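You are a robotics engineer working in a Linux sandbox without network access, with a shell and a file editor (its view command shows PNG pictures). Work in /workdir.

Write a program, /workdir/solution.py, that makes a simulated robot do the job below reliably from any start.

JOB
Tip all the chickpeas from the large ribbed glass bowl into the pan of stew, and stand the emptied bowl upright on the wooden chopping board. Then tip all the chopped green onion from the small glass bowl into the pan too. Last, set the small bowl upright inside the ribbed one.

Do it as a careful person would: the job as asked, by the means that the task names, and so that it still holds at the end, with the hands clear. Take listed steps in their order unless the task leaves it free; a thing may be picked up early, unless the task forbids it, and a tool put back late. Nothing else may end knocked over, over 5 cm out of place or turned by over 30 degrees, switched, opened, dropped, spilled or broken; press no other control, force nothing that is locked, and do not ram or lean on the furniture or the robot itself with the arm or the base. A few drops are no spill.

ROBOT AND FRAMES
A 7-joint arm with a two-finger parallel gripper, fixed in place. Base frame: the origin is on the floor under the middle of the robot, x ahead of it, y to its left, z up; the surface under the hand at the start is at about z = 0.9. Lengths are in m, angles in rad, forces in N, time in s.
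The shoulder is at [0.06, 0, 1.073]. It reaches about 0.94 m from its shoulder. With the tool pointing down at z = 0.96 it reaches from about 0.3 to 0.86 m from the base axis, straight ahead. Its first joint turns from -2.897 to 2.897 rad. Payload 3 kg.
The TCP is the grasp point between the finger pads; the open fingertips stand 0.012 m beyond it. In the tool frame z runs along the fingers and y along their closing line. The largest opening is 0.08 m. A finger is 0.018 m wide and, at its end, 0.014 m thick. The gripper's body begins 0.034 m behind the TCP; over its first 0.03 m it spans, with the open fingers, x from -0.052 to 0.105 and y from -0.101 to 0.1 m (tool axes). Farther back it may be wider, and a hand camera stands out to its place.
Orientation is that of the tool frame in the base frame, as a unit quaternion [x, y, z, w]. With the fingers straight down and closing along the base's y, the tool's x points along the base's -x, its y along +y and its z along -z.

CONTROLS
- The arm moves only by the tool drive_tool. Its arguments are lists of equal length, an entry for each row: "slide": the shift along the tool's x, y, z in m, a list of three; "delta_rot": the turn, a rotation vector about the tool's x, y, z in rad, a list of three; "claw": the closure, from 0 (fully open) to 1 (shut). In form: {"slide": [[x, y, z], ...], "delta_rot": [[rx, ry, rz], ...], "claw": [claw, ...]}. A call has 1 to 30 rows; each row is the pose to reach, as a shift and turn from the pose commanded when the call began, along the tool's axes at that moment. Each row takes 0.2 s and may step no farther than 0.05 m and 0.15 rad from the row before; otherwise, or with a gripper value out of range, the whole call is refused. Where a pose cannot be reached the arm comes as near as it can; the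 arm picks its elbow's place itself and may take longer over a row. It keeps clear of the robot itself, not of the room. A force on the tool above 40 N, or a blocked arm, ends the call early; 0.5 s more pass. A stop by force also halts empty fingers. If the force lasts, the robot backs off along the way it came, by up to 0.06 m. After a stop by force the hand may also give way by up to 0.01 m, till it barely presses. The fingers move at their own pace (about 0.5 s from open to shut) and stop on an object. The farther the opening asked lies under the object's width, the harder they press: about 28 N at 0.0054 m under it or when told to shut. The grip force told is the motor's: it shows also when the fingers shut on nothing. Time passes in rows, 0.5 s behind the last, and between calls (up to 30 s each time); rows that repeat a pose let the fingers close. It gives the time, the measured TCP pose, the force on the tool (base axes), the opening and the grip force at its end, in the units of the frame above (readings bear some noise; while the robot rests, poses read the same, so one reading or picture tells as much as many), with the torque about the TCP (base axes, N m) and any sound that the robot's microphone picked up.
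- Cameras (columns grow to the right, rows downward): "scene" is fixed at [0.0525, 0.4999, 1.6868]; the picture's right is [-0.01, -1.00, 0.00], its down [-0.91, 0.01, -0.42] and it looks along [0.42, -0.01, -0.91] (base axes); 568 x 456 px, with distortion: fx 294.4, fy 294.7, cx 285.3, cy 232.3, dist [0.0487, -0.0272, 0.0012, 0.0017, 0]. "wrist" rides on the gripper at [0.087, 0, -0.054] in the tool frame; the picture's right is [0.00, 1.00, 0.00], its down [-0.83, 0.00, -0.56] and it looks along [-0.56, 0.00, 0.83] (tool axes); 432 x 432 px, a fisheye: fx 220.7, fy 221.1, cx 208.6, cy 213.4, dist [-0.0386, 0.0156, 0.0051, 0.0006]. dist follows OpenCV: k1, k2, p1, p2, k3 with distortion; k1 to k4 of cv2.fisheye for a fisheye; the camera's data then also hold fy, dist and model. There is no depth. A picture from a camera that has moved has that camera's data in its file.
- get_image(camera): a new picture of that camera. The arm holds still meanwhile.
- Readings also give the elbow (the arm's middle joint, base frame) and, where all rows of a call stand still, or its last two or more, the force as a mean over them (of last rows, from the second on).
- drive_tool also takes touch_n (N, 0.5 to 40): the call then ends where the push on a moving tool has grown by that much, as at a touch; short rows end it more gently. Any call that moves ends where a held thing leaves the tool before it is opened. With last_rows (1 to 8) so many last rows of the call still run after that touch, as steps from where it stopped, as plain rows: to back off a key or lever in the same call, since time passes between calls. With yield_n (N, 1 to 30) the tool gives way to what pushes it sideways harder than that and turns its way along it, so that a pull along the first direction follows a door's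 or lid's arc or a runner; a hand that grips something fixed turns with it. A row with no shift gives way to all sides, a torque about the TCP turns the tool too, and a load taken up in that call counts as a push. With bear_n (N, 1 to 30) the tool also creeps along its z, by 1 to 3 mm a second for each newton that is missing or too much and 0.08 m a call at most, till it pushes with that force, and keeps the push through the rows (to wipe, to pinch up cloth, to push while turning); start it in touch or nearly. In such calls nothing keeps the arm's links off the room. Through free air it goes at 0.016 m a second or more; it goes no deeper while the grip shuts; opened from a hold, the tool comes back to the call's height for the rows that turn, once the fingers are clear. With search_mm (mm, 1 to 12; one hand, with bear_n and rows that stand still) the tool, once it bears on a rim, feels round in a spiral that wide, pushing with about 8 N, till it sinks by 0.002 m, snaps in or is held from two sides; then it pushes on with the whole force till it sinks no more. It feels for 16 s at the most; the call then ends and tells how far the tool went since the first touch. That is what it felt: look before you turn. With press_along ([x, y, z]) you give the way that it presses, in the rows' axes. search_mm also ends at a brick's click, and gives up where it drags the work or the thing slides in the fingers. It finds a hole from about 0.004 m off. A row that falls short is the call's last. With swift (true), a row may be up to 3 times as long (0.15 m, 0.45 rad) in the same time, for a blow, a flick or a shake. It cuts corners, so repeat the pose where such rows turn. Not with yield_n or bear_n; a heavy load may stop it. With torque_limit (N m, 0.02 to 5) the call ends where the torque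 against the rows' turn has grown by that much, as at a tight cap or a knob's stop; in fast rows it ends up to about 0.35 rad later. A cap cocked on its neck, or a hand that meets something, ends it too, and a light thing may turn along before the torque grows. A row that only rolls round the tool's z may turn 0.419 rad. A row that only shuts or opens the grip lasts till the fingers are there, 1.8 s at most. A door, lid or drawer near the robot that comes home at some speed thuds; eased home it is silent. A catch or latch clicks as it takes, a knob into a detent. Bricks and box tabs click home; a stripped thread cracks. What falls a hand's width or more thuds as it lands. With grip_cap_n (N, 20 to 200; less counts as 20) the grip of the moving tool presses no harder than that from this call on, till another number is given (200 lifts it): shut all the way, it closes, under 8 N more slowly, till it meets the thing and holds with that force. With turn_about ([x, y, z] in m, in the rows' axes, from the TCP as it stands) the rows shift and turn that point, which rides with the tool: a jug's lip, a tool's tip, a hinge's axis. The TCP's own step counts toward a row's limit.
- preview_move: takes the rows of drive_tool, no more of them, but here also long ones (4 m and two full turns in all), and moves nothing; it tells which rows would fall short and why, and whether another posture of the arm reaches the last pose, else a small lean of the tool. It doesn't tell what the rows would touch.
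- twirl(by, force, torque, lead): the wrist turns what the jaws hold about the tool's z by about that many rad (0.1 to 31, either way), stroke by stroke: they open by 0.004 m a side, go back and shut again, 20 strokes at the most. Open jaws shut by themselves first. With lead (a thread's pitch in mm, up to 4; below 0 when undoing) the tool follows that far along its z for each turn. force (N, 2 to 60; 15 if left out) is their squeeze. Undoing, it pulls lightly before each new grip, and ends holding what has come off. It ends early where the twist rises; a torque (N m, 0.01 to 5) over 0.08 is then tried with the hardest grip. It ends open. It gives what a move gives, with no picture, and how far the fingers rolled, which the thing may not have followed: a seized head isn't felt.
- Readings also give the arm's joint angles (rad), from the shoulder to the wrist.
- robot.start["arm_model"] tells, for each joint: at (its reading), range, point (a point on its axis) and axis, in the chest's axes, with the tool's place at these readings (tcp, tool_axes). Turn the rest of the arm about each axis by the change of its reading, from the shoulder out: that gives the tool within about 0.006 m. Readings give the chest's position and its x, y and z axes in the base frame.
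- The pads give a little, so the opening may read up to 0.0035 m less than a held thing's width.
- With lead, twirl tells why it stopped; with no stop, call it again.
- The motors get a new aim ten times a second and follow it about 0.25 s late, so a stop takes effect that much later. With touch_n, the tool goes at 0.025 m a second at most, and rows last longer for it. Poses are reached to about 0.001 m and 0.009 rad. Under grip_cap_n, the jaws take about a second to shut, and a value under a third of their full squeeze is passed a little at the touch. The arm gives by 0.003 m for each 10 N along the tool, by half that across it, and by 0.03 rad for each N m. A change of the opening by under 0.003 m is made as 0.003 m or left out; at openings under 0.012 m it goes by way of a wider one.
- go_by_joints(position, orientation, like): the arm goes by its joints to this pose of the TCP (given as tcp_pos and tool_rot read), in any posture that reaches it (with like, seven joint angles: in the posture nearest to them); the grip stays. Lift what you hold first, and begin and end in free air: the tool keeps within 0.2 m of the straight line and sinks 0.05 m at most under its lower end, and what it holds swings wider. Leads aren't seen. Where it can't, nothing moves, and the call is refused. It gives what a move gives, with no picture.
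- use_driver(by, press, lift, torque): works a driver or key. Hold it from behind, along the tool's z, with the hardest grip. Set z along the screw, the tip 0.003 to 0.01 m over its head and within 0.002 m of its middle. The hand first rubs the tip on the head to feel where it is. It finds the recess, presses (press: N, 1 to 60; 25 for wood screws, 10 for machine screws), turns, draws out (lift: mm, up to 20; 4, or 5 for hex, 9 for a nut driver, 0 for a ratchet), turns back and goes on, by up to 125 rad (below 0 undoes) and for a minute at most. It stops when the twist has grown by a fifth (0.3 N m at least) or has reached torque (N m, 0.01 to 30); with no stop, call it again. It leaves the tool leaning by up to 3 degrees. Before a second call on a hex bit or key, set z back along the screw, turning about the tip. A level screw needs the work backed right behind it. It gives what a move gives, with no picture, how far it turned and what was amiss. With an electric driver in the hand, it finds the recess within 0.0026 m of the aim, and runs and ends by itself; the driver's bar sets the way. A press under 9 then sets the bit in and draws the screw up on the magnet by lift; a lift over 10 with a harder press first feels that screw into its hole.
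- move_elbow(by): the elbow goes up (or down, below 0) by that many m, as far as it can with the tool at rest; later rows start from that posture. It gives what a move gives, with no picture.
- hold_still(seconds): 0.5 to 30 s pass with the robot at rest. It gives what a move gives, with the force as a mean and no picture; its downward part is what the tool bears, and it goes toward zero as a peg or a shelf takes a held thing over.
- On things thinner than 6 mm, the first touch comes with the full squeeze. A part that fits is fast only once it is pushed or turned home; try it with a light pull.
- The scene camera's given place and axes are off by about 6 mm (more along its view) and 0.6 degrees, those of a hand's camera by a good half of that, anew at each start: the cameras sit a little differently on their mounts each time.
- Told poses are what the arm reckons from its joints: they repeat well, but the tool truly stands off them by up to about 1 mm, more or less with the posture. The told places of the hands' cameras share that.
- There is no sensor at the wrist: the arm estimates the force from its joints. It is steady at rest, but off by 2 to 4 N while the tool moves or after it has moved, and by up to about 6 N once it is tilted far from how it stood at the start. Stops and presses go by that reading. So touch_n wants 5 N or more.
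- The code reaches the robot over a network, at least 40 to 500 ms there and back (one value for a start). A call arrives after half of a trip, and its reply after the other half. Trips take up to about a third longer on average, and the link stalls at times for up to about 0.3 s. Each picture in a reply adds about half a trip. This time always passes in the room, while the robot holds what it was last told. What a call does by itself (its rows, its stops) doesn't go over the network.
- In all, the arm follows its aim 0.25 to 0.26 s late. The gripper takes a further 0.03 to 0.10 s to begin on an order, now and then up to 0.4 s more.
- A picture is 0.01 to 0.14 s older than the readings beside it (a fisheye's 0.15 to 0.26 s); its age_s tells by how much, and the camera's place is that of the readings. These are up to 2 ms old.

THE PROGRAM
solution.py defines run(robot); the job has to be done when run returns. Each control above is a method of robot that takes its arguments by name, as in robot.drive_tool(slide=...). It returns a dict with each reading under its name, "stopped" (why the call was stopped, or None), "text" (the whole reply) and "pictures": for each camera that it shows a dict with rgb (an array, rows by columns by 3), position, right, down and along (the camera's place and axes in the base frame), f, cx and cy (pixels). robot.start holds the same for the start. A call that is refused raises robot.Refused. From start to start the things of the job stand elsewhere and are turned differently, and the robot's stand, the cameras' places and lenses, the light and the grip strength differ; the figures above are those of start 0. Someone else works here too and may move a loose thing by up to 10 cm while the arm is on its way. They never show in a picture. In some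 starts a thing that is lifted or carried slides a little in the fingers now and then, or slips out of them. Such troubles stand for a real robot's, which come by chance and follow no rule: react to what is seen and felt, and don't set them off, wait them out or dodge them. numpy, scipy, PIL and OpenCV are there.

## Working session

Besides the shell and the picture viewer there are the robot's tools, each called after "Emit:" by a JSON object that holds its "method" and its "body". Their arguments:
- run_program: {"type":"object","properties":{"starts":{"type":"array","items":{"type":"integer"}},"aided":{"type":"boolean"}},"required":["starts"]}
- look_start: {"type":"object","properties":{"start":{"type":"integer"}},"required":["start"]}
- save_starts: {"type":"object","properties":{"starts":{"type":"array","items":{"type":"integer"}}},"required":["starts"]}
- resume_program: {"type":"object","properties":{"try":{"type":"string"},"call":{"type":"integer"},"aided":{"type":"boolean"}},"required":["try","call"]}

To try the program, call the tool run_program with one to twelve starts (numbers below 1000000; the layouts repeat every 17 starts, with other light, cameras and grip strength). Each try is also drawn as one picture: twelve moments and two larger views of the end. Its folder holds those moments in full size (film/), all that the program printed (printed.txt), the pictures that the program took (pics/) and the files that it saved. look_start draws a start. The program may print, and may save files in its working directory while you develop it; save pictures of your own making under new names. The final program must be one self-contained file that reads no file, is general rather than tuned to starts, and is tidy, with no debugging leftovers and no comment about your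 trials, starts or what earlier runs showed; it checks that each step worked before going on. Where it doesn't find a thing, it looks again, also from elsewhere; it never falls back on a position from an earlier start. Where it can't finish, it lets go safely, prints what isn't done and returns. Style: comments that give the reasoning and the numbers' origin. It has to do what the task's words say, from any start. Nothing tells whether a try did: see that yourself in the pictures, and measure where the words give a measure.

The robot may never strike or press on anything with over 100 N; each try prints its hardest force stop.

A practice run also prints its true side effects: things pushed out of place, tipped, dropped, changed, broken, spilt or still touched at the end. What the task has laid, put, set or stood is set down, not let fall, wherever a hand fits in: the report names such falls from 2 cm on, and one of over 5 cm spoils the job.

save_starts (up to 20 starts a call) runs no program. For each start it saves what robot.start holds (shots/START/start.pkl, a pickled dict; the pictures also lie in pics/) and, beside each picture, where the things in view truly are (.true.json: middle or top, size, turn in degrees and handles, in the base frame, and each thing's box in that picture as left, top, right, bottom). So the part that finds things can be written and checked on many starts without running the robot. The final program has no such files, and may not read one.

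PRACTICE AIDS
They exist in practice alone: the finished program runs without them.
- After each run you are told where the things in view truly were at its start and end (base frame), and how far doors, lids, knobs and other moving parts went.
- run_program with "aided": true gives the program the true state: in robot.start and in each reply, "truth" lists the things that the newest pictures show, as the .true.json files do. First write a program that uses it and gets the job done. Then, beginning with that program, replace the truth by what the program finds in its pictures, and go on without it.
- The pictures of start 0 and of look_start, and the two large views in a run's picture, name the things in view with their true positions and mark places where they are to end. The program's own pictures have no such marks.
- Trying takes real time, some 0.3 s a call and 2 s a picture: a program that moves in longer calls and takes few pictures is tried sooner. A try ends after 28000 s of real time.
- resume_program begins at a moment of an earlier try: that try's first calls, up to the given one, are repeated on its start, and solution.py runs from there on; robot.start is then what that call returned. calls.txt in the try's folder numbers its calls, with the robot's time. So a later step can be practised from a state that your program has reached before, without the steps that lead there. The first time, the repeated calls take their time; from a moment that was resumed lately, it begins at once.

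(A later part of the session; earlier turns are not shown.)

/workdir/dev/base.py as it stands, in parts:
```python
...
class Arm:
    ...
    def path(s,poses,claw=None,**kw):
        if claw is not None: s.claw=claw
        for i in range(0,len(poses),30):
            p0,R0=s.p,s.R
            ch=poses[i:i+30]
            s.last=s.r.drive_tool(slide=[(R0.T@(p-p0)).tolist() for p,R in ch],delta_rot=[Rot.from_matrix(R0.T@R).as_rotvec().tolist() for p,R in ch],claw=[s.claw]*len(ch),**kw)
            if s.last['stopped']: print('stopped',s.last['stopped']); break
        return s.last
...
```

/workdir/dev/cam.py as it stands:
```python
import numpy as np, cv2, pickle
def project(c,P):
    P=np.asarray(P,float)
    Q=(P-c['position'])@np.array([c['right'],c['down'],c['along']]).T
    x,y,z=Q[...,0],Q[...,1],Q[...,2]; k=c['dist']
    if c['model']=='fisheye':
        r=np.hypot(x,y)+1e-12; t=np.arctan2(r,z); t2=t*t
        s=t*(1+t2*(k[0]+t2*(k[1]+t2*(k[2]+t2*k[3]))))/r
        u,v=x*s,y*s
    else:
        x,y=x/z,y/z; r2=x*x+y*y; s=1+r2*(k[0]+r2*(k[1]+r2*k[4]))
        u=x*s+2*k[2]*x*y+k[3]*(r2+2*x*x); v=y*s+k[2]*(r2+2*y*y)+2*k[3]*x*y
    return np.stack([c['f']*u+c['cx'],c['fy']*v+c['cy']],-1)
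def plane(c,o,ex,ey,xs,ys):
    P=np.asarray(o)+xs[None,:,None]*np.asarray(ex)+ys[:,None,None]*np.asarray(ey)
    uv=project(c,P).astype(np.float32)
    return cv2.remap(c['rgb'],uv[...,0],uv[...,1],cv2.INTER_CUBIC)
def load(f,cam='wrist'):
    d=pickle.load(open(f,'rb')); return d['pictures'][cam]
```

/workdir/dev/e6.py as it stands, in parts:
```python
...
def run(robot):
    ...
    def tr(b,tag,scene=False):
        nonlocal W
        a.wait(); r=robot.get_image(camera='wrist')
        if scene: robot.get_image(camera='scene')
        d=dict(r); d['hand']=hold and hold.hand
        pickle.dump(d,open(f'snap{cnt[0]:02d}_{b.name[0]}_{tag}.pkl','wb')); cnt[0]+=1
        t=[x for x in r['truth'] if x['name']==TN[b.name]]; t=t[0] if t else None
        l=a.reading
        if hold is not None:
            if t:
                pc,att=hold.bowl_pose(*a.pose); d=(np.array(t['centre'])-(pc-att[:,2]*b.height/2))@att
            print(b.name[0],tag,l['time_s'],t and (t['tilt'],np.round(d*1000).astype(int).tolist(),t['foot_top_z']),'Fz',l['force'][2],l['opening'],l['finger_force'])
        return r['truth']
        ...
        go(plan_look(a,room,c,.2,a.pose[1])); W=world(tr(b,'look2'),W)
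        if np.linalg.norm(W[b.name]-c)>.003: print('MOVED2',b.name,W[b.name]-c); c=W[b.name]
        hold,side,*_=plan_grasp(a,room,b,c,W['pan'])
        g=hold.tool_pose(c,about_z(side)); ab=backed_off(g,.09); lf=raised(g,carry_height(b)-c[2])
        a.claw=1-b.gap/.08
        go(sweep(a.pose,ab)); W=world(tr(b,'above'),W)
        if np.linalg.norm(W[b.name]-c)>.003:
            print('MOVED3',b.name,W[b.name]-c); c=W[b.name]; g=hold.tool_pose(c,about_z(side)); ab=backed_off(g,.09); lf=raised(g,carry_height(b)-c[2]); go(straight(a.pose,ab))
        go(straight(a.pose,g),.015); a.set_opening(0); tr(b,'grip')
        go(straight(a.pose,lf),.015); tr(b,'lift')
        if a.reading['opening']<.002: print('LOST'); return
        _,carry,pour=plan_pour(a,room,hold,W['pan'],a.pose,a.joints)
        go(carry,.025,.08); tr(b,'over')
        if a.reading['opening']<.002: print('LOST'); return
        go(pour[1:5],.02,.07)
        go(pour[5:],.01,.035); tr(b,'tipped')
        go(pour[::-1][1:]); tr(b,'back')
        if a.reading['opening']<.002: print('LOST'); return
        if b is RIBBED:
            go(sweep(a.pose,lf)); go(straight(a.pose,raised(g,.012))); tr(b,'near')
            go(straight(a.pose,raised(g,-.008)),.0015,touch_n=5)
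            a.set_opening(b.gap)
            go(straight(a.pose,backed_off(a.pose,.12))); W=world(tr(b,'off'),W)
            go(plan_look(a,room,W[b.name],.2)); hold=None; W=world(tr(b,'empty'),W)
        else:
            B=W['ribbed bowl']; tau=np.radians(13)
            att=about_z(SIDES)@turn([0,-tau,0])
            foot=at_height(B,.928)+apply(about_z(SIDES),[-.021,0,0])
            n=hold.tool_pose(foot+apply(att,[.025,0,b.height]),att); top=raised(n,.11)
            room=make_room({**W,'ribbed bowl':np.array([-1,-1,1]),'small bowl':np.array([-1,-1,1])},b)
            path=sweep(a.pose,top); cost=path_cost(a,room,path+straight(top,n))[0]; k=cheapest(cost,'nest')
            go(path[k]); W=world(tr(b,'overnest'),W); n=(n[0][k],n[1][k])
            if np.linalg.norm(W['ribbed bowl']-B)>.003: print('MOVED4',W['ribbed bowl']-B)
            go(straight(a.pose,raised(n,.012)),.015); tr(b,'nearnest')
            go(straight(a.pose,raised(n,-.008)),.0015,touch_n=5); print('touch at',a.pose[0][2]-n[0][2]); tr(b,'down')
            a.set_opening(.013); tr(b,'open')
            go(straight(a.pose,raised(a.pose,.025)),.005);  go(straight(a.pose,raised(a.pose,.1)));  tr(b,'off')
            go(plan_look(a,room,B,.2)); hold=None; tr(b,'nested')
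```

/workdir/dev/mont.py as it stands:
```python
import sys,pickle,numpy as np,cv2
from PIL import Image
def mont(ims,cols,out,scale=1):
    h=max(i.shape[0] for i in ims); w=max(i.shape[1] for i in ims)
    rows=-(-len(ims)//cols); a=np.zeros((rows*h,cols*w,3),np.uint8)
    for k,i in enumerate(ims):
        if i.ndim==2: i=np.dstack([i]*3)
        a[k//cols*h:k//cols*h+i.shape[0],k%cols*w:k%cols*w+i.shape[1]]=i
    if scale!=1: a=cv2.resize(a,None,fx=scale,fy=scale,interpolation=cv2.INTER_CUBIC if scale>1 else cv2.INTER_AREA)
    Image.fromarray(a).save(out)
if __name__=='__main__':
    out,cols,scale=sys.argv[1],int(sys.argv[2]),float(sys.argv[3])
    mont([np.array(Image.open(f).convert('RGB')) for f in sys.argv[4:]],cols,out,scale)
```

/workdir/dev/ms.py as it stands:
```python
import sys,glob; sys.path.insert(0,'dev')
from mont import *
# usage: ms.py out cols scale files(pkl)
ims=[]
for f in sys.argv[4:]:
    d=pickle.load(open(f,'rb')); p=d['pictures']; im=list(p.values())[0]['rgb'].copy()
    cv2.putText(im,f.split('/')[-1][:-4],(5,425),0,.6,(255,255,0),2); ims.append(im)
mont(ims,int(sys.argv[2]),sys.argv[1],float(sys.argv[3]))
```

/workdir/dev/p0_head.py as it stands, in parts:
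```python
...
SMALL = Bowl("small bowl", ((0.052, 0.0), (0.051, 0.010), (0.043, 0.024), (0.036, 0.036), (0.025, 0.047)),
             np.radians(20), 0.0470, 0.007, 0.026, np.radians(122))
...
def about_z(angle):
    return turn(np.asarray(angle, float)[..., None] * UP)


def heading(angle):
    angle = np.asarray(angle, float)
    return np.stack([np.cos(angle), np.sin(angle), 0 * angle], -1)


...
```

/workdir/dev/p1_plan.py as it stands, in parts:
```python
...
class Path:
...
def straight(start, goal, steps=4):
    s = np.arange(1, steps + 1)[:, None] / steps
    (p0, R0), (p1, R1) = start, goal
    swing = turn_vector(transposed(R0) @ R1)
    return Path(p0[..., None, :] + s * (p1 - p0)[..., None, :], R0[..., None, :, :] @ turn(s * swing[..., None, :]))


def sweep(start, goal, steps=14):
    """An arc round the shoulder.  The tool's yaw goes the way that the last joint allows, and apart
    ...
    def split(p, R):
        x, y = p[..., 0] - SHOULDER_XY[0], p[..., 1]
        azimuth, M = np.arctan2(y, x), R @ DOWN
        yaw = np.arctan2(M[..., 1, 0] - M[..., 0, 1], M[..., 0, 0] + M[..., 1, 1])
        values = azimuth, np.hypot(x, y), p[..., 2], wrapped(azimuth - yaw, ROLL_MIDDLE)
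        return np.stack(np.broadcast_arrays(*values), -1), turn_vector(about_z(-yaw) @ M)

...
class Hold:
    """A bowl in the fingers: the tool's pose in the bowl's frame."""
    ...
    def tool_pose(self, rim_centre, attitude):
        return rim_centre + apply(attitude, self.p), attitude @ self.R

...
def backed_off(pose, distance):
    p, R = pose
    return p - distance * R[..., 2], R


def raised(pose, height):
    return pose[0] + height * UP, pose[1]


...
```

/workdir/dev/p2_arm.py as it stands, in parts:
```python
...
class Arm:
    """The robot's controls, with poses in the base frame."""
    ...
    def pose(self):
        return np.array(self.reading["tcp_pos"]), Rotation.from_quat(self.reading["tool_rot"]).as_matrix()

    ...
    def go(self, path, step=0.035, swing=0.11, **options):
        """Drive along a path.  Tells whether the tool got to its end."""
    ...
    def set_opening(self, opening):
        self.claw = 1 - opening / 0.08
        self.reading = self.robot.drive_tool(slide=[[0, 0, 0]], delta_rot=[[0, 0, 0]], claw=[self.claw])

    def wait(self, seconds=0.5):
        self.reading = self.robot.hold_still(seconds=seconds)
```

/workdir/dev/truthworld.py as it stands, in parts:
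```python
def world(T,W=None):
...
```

View /workdir/pics/a.png

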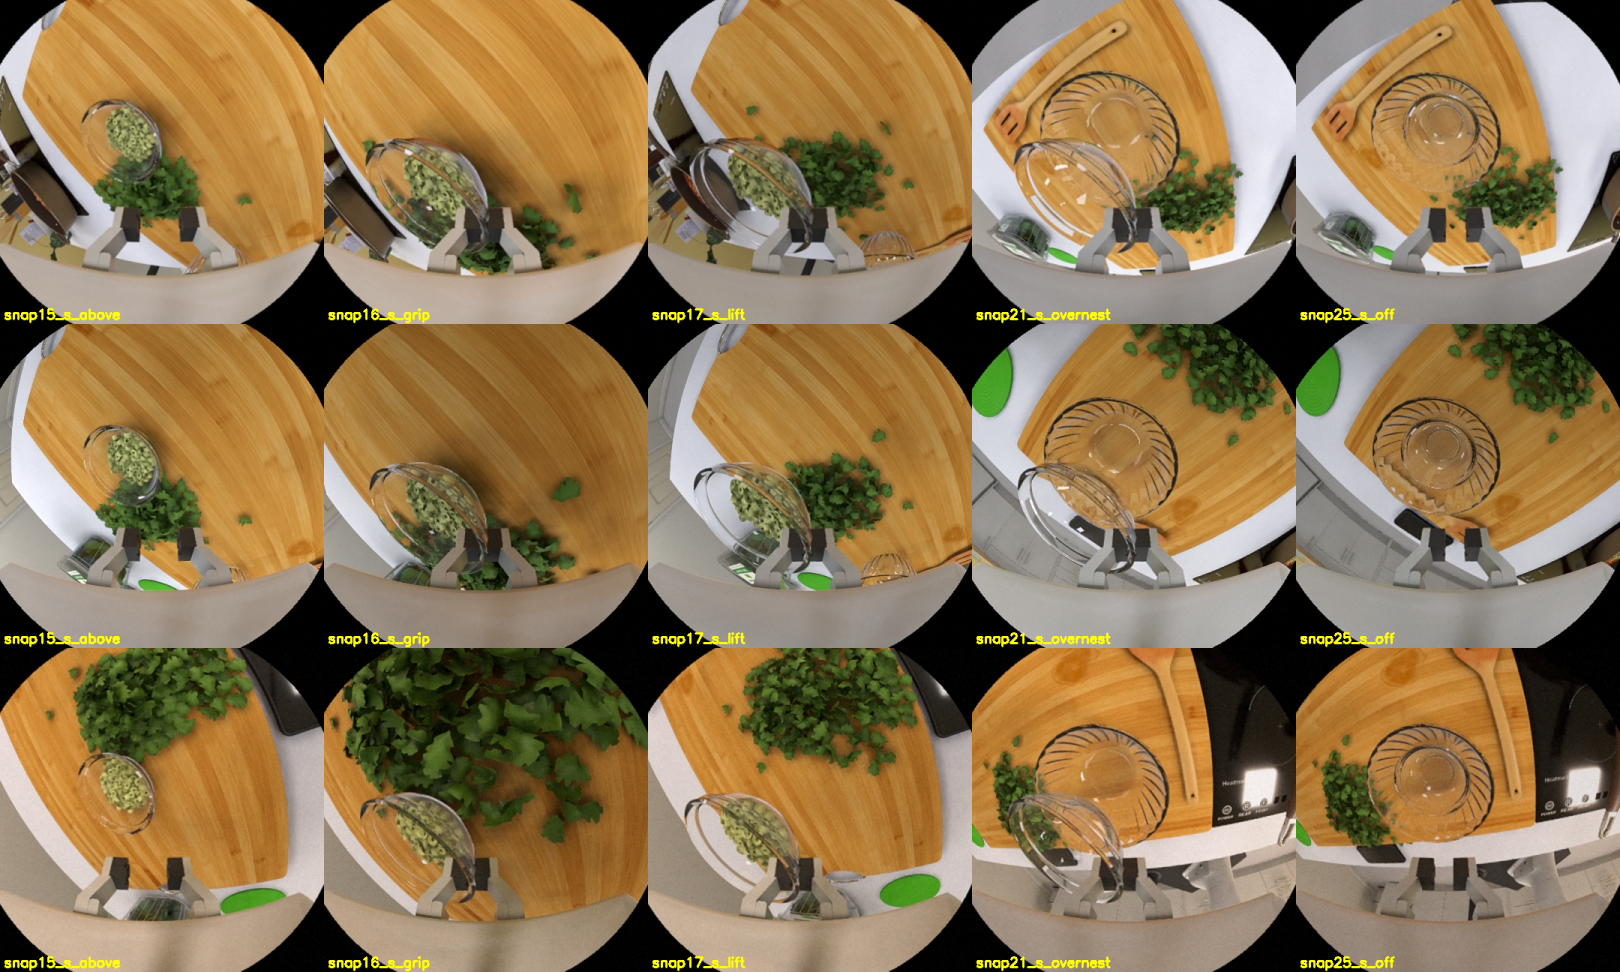

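```bash
cd /workdir && cat > dev/e7.py <<'EOF'
import pickle,json
def run(robot):
    a=Arm(robot); W=world(robot.start['truth']); cnt=[0]
    def tr(tag):
        a.wait(1); r=robot.get_image(camera='scene')
        pickle.dump(dict(r),open(f'snap{cnt[0]:02d}_{tag}.pkl','wb')); cnt[0]+=1
    b=SMALL; c=W[b.name]; hold=Hold(b,1)
    g=hold.tool_pose(c,about_z(np.radians(60)))
    a.claw=1-b.gap/.08
    a.go(sweep(a.pose,backed_off(g,.15))); tr('15')
    for d in (.08,.04,.02,0):
        a.go(straight(a.pose,backed_off(g,d)),.01); tr(str(d))
    a.set_opening(0); tr('shut')
    a.go(straight(a.pose,raised(g,.01)),.002); tr('up1')
    a.go(straight(a.pose,raised(g,.12)),.01); tr('up12')
EOF
cat dev/p0_head.py dev/p1_plan.py dev/p2_arm.py dev/truthworld.py dev/e7.py > solution.py
```

```text
(no output)
```

Emit:
{"method": "run_program", "body": {"starts": [7], "aided": true}}

```text
start 7: the program ran to its end; ended at 41 s after 24 calls; force stops 0; side effects: onion bowl is still touched; picture: runs/008_start7/film.png
truly, at the start (base frame, m): ribbed glass bowl middle [0.5, 0.152, 0.963], turned -80.0 degrees; saute pan middle [0.67, -0.145, 0.966], turned 168.0 degrees; bamboo chopping board middle [0.579, 0.375, 0.911], turned -90.0 degrees; small glass bowl middle [0.534, 0.468, 0.946], turned -90.0 degrees; chickpea bowl top [0.5, 0.152, 0.928], turned -80.0 degrees; pepper mill head middle [0.483, -0.472, 1.177], turned to -0.0 degrees (shut 0.0, open 360.0); balsamic vinegar bottle stopper middle [0.695, -0.476, 1.193], turned -90.0 degrees; lid middle [0.568, -0.392, 0.986], turned 150.0 degrees; olive oil bottle stopper middle [0.64, -0.549, 1.193], turned -90.0 degrees; pepper mill middle [0.483, -0.472, 1.025], turned -90.0 degrees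; minus key middle [0.382, -0.228, 0.904], slid to -0.0 (shut 0.0, open 0.002); salt jar middle [0.568, -0.392, 0.945], turned 150.0 degrees; plus key middle [0.382, -0.272, 0.904], slid to -0.0 (shut 0.0, open 0.002); front zone key middle [0.382, -0.128, 0.904], slid to -0.0 (shut 0.0, open 0.002); teaspoon middle [0.642, -0.424, 0.962], turned -129.0 degrees; rear zone key middle [0.382, -0.082, 0.904], slid to -0.0 (shut 0.0, open 0.002)
truly, at the end (base frame, m): ribbed glass bowl middle [0.5, 0.152, 0.963], turned -80.0 degrees; saute pan middle [0.67, -0.145, 0.966], turned 168.0 degrees; bamboo chopping board middle [0.579, 0.375, 0.911], turned -90.0 degrees; small glass bowl middle [0.533, 0.466, 1.016], turned -91.0 degrees; phone middle [0.298, 0.408, 0.905], turned -88.0 degrees; silicone trivet middle [0.425, 0.862, 0.903], turned -90.0 degrees; top tool cabinet drawer middle [0.477, 0.815, 0.778], slid to 0.0 (shut 0.0, open 0.475); spinach tub lid middle [0.681, 0.893, 1.016], turned -86.0 degrees; spinach tub middle [0.68, 0.905, 0.959], turned -86.0 degrees
truly, parts that move: pepper mill head turns from 0 (shut) to 360 (open) degrees: -0 at the start, -0 to -0 on the way, -0 at the end; minus key slides from 0 (shut) to 2 (open) mm: -0 at the start, -0 to -0 on the way, -0 at the end; plus key slides from 0 (shut) to 2 (open) mm: -0 at the start, -0 to -0 on the way, -0 at the end; front zone key slides from 0 (shut) to 2 (open) mm: -0 at the start, -0 to -0 on the way, -0 at the end; rear zone key slides from 0 (shut) to 2 (open) mm: -0 at the start, -0 to -0 on the way, -0 at the end; top tool cabinet drawer slides from 0 (shut) to 475 (open) mm: 0 at the start, 0 to 0 on the way, 0 at the end
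```

```bash
cd /workdir && python3 - <<'EOF'
import sys,glob; sys.path.insert(0,'dev')
from cam import *; from mont import mont
ims=[]
for f in sorted(glob.glob('runs/008_start7/snap*.pkl')):
    c=load(f,'scene'); im=plane(c,[.48,.42,.93],[0,-1,0],[-1,0,0],np.linspace(-.17,.17,340),np.linspace(-.17,.17,340)); cv2.putText(im,f.split('_')[-1][:-4],(5,20),0,.6,(0,0,255),2); ims.append(im)
mont(ims,4,'pics/a.png')
EOF
```

```text
(no output)
```

View /workdir/pics/a.png

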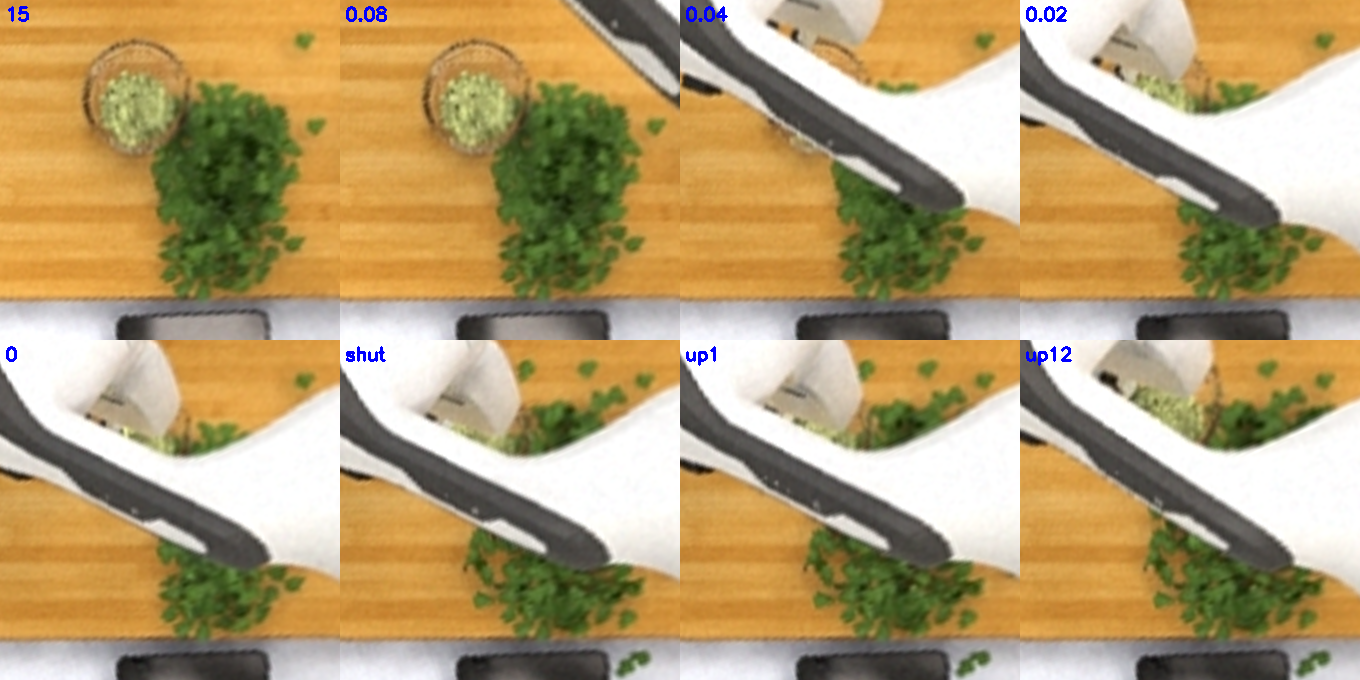

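```bash
cd /workdir && cat > dev/e7.py <<'EOF'
import pickle,json
def run(robot):
    a=Arm(robot); W=world(robot.start['truth']); cnt=[0]
    def tr(tag):
        a.wait(1); r=robot.get_image(camera='wrist')
        pickle.dump(dict(r),open(f'snap{cnt[0]:02d}_{tag}.pkl','wb')); cnt[0]+=1
    def go(path,*x,**k):
        if not a.go(path,*x,**k): print('  NOT THERE',a.reading['text'],a.reading['stopped'],a.reading.keys())
    b=SMALL; c=W[b.name]; hold=Hold(b,1)
    g=hold.tool_pose(c,about_z(np.radians(60)))
    a.claw=1-b.gap/.08
    go(sweep(a.pose,backed_off(g,.15))); tr('15')
    go(straight(a.pose,g),.01); tr('at')
    n=heading(np.radians(60))
    for d in (.008,.010,.012,.014,.018):
        go(straight(a.pose,(g[0]+d*n,g[1])),.001); tr(str(d))
    a.set_opening(0); tr('shut')
    go(straight(a.pose,raised(a.pose,.12)),.01); tr('up12')
EOF
cat dev/p0_head.py dev/p1_plan.py dev/p2_arm.py dev/truthworld.py dev/e7.py > solution.py
```

```text
(no output)
```

Emit:
{"method": "run_program", "body": {"starts": [7], "aided": true}}

```text
start 7: the program ran to its end; ended at 45 s after 27 calls; force stops 0; side effects: onion bowl is still touched; picture: runs/009_start7/film.png
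truly, at the start (base frame, m): ribbed glass bowl middle [0.5, 0.152, 0.963], turned -80.0 degrees; saute pan middle [0.67, -0.145, 0.966], turned 168.0 degrees; bamboo chopping board middle [0.579, 0.375, 0.911], turned -90.0 degrees; small glass bowl middle [0.534, 0.468, 0.946], turned -90.0 degrees; chickpea bowl top [0.5, 0.152, 0.928], turned -80.0 degrees; pepper mill head middle [0.483, -0.472, 1.177], turned to -0.0 degrees (shut 0.0, open 360.0); balsamic vinegar bottle stopper middle [0.695, -0.476, 1.193], turned -90.0 degrees; lid middle [0.568, -0.392, 0.986], turned 150.0 degrees; olive oil bottle stopper middle [0.64, -0.549, 1.193], turned -90.0 degrees; pepper mill middle [0.483, -0.472, 1.025], turned -90.0 degrees; minus key middle [0.382, -0.228, 0.904], slid to -0.0 (shut 0.0, open 0.002); salt jar middle [0.568, -0.392, 0.945], turned 150.0 degrees; plus key middle [0.382, -0.272, 0.904], slid to -0.0 (shut 0.0, open 0.002); front zone key middle [0.382, -0.128, 0.904], slid to -0.0 (shut 0.0, open 0.002); teaspoon middle [0.642, -0.424, 0.962], turned -129.0 degrees; rear zone key middle [0.382, -0.082, 0.904], slid to -0.0 (shut 0.0, open 0.002)
truly, at the end (base frame, m): ribbed glass bowl middle [0.5, 0.152, 0.963], turned -80.0 degrees; saute pan middle [0.67, -0.145, 0.966], turned 168.0 degrees; bamboo chopping board middle [0.579, 0.375, 0.911], turned -90.0 degrees; small glass bowl middle [0.537, 0.476, 0.947], turned -70.0 degrees; chickpea bowl top [0.5, 0.152, 0.928], turned -80.0 degrees; phone middle [0.298, 0.408, 0.905], turned -88.0 degrees; top tool cabinet drawer middle [0.477, 0.815, 0.778], slid to 0.0 (shut 0.0, open 0.475); silicone trivet middle [0.425, 0.862, 0.903], turned -90.0 degrees; spinach tub middle [0.68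, 0.905, 0.959], turned -86.0 degrees; spinach tub lid middle [0.681, 0.893, 1.016], turned -86.0 degrees
truly, parts that move: pepper mill head turns from 0 (shut) to 360 (open) degrees: -0 at the start, -0 to -0 on the way, -0 at the end; minus key slides from 0 (shut) to 2 (open) mm: -0 at the start, -0 to -0 on the way, -0 at the end; plus key slides from 0 (shut) to 2 (open) mm: -0 at the start, -0 to -0 on the way, -0 at the end; front zone key slides from 0 (shut) to 2 (open) mm: -0 at the start, -0 to -0 on the way, -0 at the end; rear zone key slides from 0 (shut) to 2 (open) mm: -0 at the start, -0 to -0 on the way, -0 at the end; top tool cabinet drawer slides from 0 (shut) to 475 (open) mm: 0 at the start, 0 to 0 on the way, 0 at the end
  NOT THERE time_s: 5.0
tcp_pos: [0.6602, 0.3568, 1.144]
tool_rot: [0.201, 0.97, -0.133, -0.027]
force: [-0.8, 0.0, 3.4]
moment: [0.31, -0.18, -0.2]
opening: 0.0264
finger_force: 0.0
joint angles: [0.506, 0.908, 0.276, 0.469, -0.374, 2.011, 0.991]
elbow: [0.3101, 0.1641, 1.2051]
out of reach, approached as far as the arm can: row 20 (row 20: the arm is stretched; short by 0.008 m and 0.0 rad)
joints allow a turn about the tool's z of: [1.047, -4.712]
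chest position: [-0.0, 0.0001, 1.0732]
chest axes: [[1.0, 0.0001, 0.0], [-0.0001, 1.0, 0.0], [0.0, 0.0, 1.0]] None dict_keys(['stopped', 'text', 'time_s', 'tcp_pos', 'tool_rot', 'force', 'moment', 'opening', 'finger_force', 'joint angles', 'elbow', 'out of reach, approached as far as the arm can', "joints allow a turn about the tool's z of", 'chest position', 'chest axes', 'truth', 'pictures'])
  NOT THERE time_s: 42.2
tcp_pos: [0.5628, 0.5195, 0.9701]
tool_rot: [0.255, 0.951, -0.167, -0.048]
force: [0.4, 0.8, 1.0]
moment: [0.15, 0.09, -0.26]
opening: 0.0034
finger_force: 29.8
joint angles: [0.787, 1.15, 0.134, 0.464, -0.188, 1.874, 1.361]
elbow: [0.2791, 0.236, 1.128]
out of reach, approached as far as the arm can: row 3 (row 3: the arm is stretched; short by 0.01 m and 0.0 rad)
joints allow a turn about the tool's z of: [0.698, -5.061]
chest position: [-0.0, 0.0001, 1.0732]
chest axes: [[1.0, 0.0, 0.0], [0.0, 1.0, 0.0], [0.0, 0.0, 1.0]] None dict_keys(['stopped', 'text', 'time_s', 'tcp_pos', 'tool_rot', 'force', 'moment', 'opening', 'finger_force', 'joint angles', 'elbow', 'out of reach, approached as far as the arm can', "joints allow a turn about the tool's z of", 'chest position', 'chest axes', 'truth', 'pictures'])
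```

```bash
cd /workdir && python3 dev/ms.py pics/a.png 5 .7 runs/009_start7/snap*.pkl
```

```text
(no output)
```

View /workdir/pics/a.png

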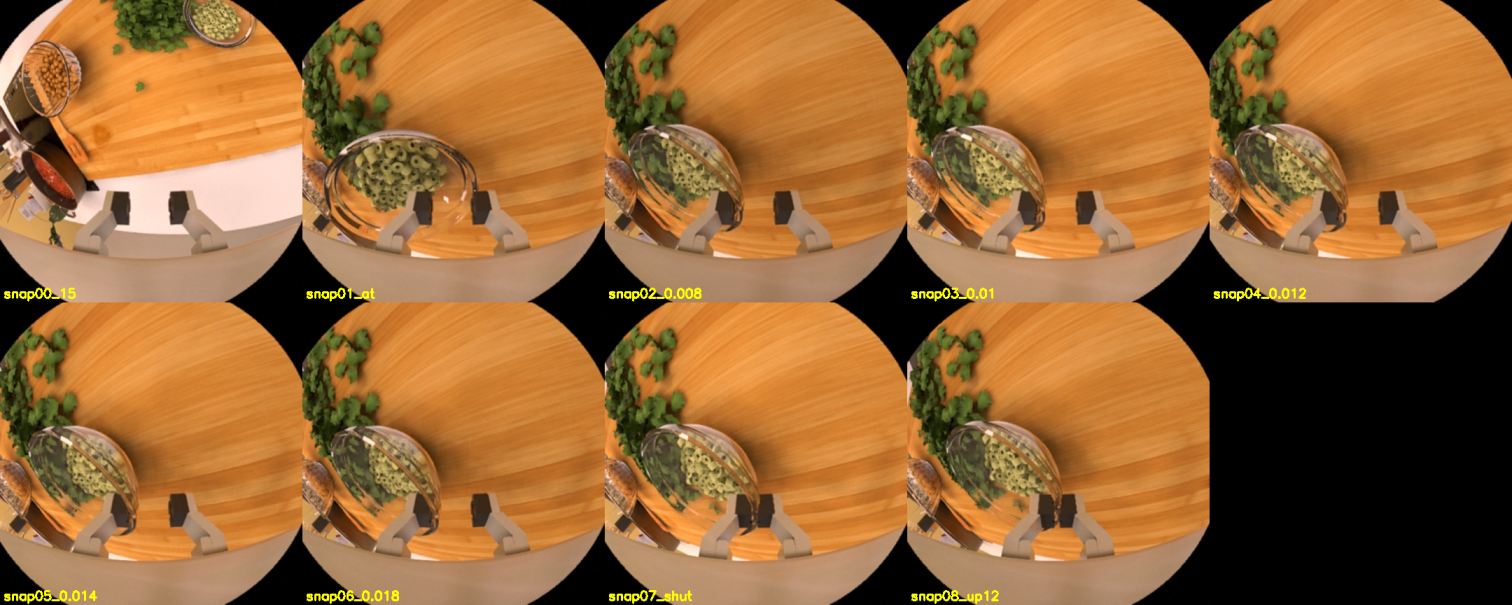

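```bash
cd /workdir && sed -i 's/np.radians(60)/np.radians(130)/g; s/Hold(b,1)/Hold(b,-1)/; s/(.008,.010,.012,.014,.018)/(.009,.011,.013,.016,.022)/' dev/e7.py && cat dev/p0_head.py dev/p1_plan.py dev/p2_arm.py dev/truthworld.py dev/e7.py > solution.py
```

```text
(no output)
```

Emit:
{"method": "run_program", "body": {"starts": [1], "aided": true}}

```text
start 1: the program ran to its end; ended at 51 s after 28 calls; force stops 0; side effects: onion bowl is still touched; picture: runs/010_start1/film.png
truly, at the start (base frame, m): ribbed glass bowl middle [0.81, -0.121, 0.963], turned 11.0 degrees; saute pan middle [0.68, 0.445, 0.966], turned -11.0 degrees; bamboo chopping board middle [0.585, -0.048, 0.911], turned 1.0 degrees; small glass bowl middle [0.493, -0.095, 0.946], turned 1.0 degrees
truly, at the end (base frame, m): ribbed glass bowl middle [0.81, -0.121, 0.963], turned 11.0 degrees; saute pan middle [0.68, 0.445, 0.966], turned -11.0 degrees; bamboo chopping board middle [0.585, -0.048, 0.911], turned 1.0 degrees; small glass bowl middle [0.482, -0.081, 1.061], turned 2.0 degrees; chickpea bowl top [0.81, -0.121, 0.928], turned 11.0 degrees
```

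```bash
cd /workdir && python3 dev/ms.py pics/a.png 5 .7 runs/010_start1/snap*.pkl
```

```text
(no output)
```

View /workdir/pics/a.png

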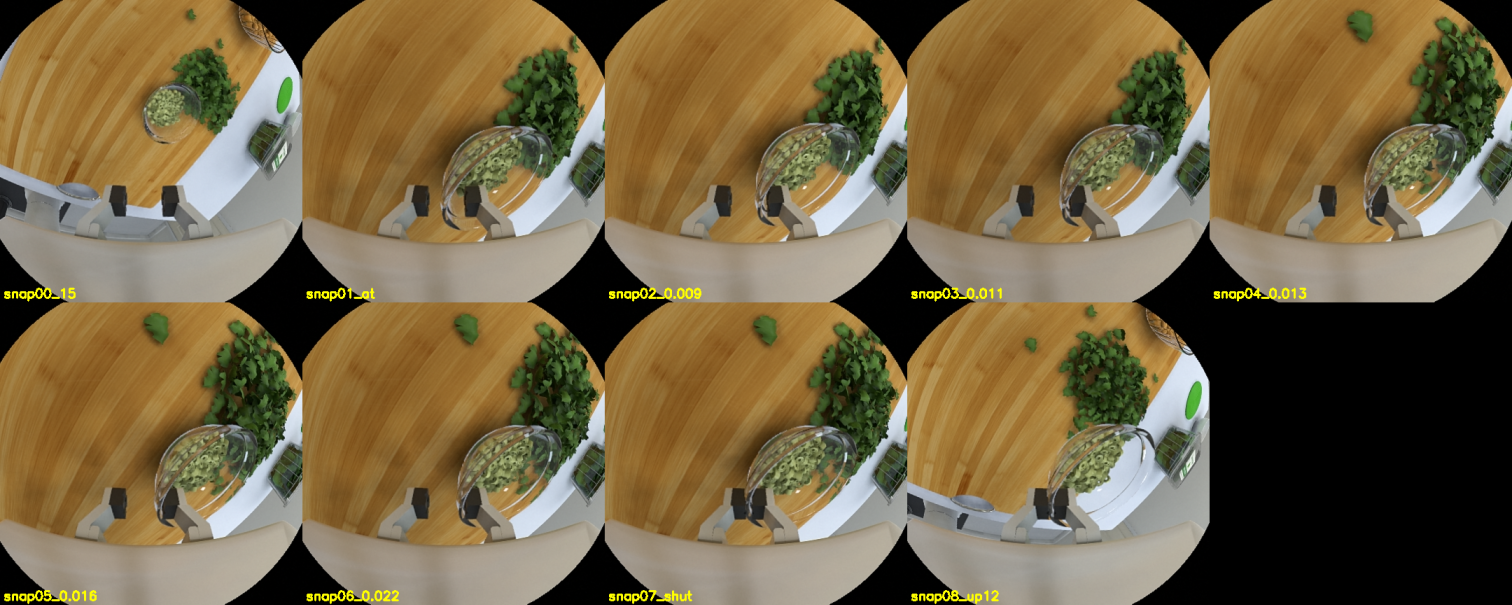

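```bash
cd /workdir && cat > dev/spy.py <<'EOF'

import pickle as _pk
class Spy:
    """Development only: logs every call, and what truly moves."""
    def __init__(s,robot):
        s.r=robot; s.start=robot.start; s.Refused=robot.Refused; s.n=0; s.pos={}; s.inhand=None; s.last=robot.start; s.log=[]
        s.see(robot.start,'start')
    def see(s,r,name):
        if 'tcp_pos' in r: s.last=r
        l=s.last; p=np.array(l['tcp_pos']); R=Rotation.from_quat(l['tool_rot']).as_matrix()
        s.log.append((s.n,name,{k:v for k,v in r.items() if k!='pictures'}))
        for k in r:
            if 'sound' in k or 'heard' in k or 'out of reach' in k: print('  #',s.n,l['time_s'],k[:12],r[k],l['joint angles'] if 'reach' in k else '')
        if r.get('stopped') and 'as much as was asked' not in r['stopped']: print('  #',s.n,'STOP',r['stopped'][:150])
        if r.get('pictures') and name!='start':
            d=dict(r); d['reading']={k:v for k,v in l.items() if k!='pictures'}; _pk.dump(d,open(f'img{s.n:03d}.pkl','wb'))
        held=l['finger_force']>10
        for x in r.get('truth',[]):
            if 'centre' not in x or 'moves' in x: continue
            c=np.array(x['centre']); nm=x['name']; loc=(c-p)@R
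            if 'glass bowl' in nm and held and (np.linalg.norm(loc)<.1 or s.inhand and s.inhand[0]==nm) and not (s.inhand and s.inhand[0]!=nm):
                if s.inhand is None or np.linalg.norm(loc-s.inhand[1])>.0045:
                    if s.inhand: print('  #',s.n,l['time_s'],'SLID',nm[:6],np.round((loc-s.inhand[1])*1e3),'tilt',x['tilt'],'z',c[2],'open',l['opening'])
                    s.inhand=(nm,loc)
                s.pos[nm]=c; continue
            if nm in s.pos and np.linalg.norm(c-s.pos[nm])>.007:
                print('  #',s.n,l['time_s'],'MOVED',nm,np.round(c-s.pos[nm],3),'tilt',x.get('tilt'),'tcp dist %.2f'%np.linalg.norm(c-p))
                s.pos[nm]=c
            s.pos.setdefault(nm,c)
        if not held: s.inhand=None
    def __getattr__(s,name):
        def f(**k):
            s.n+=1; r=getattr(s.r,name)(**k); s.see(r,name); return r
        return f
_run=run
def run(robot):
    spy=Spy(robot)
    try: _run(spy)
    finally: _pk.dump(spy.log,open('log.pkl','wb'))
EOF
python3 - <<'EOF'
s=open('dev/e6.py').read()
s=s.replace("        if hold is not None:","        if 0:").replace("if not a.go(path,*x,**k): print(","if not a.go(path,*x,**k) and 'touch_n' not in k: print(").replace("print('touch at',a.pose[0][2]-n[0][2]); ","")
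s=s.replace("tr(b,'grip')","a.wait()").replace("; tr(b,'nearnest')","").replace("tr(b,'down')","pass").replace("; tr(b,'open')","").replace("tr(b,'off')\n","pass\n")
open('dev/e6.py','w').write(s)
EOF
cat dev/p0_head.py dev/p1_plan.py dev/p2_arm.py dev/truthworld.py dev/e6.py dev/spy.py > solution.py
```

```text
(no output)
```

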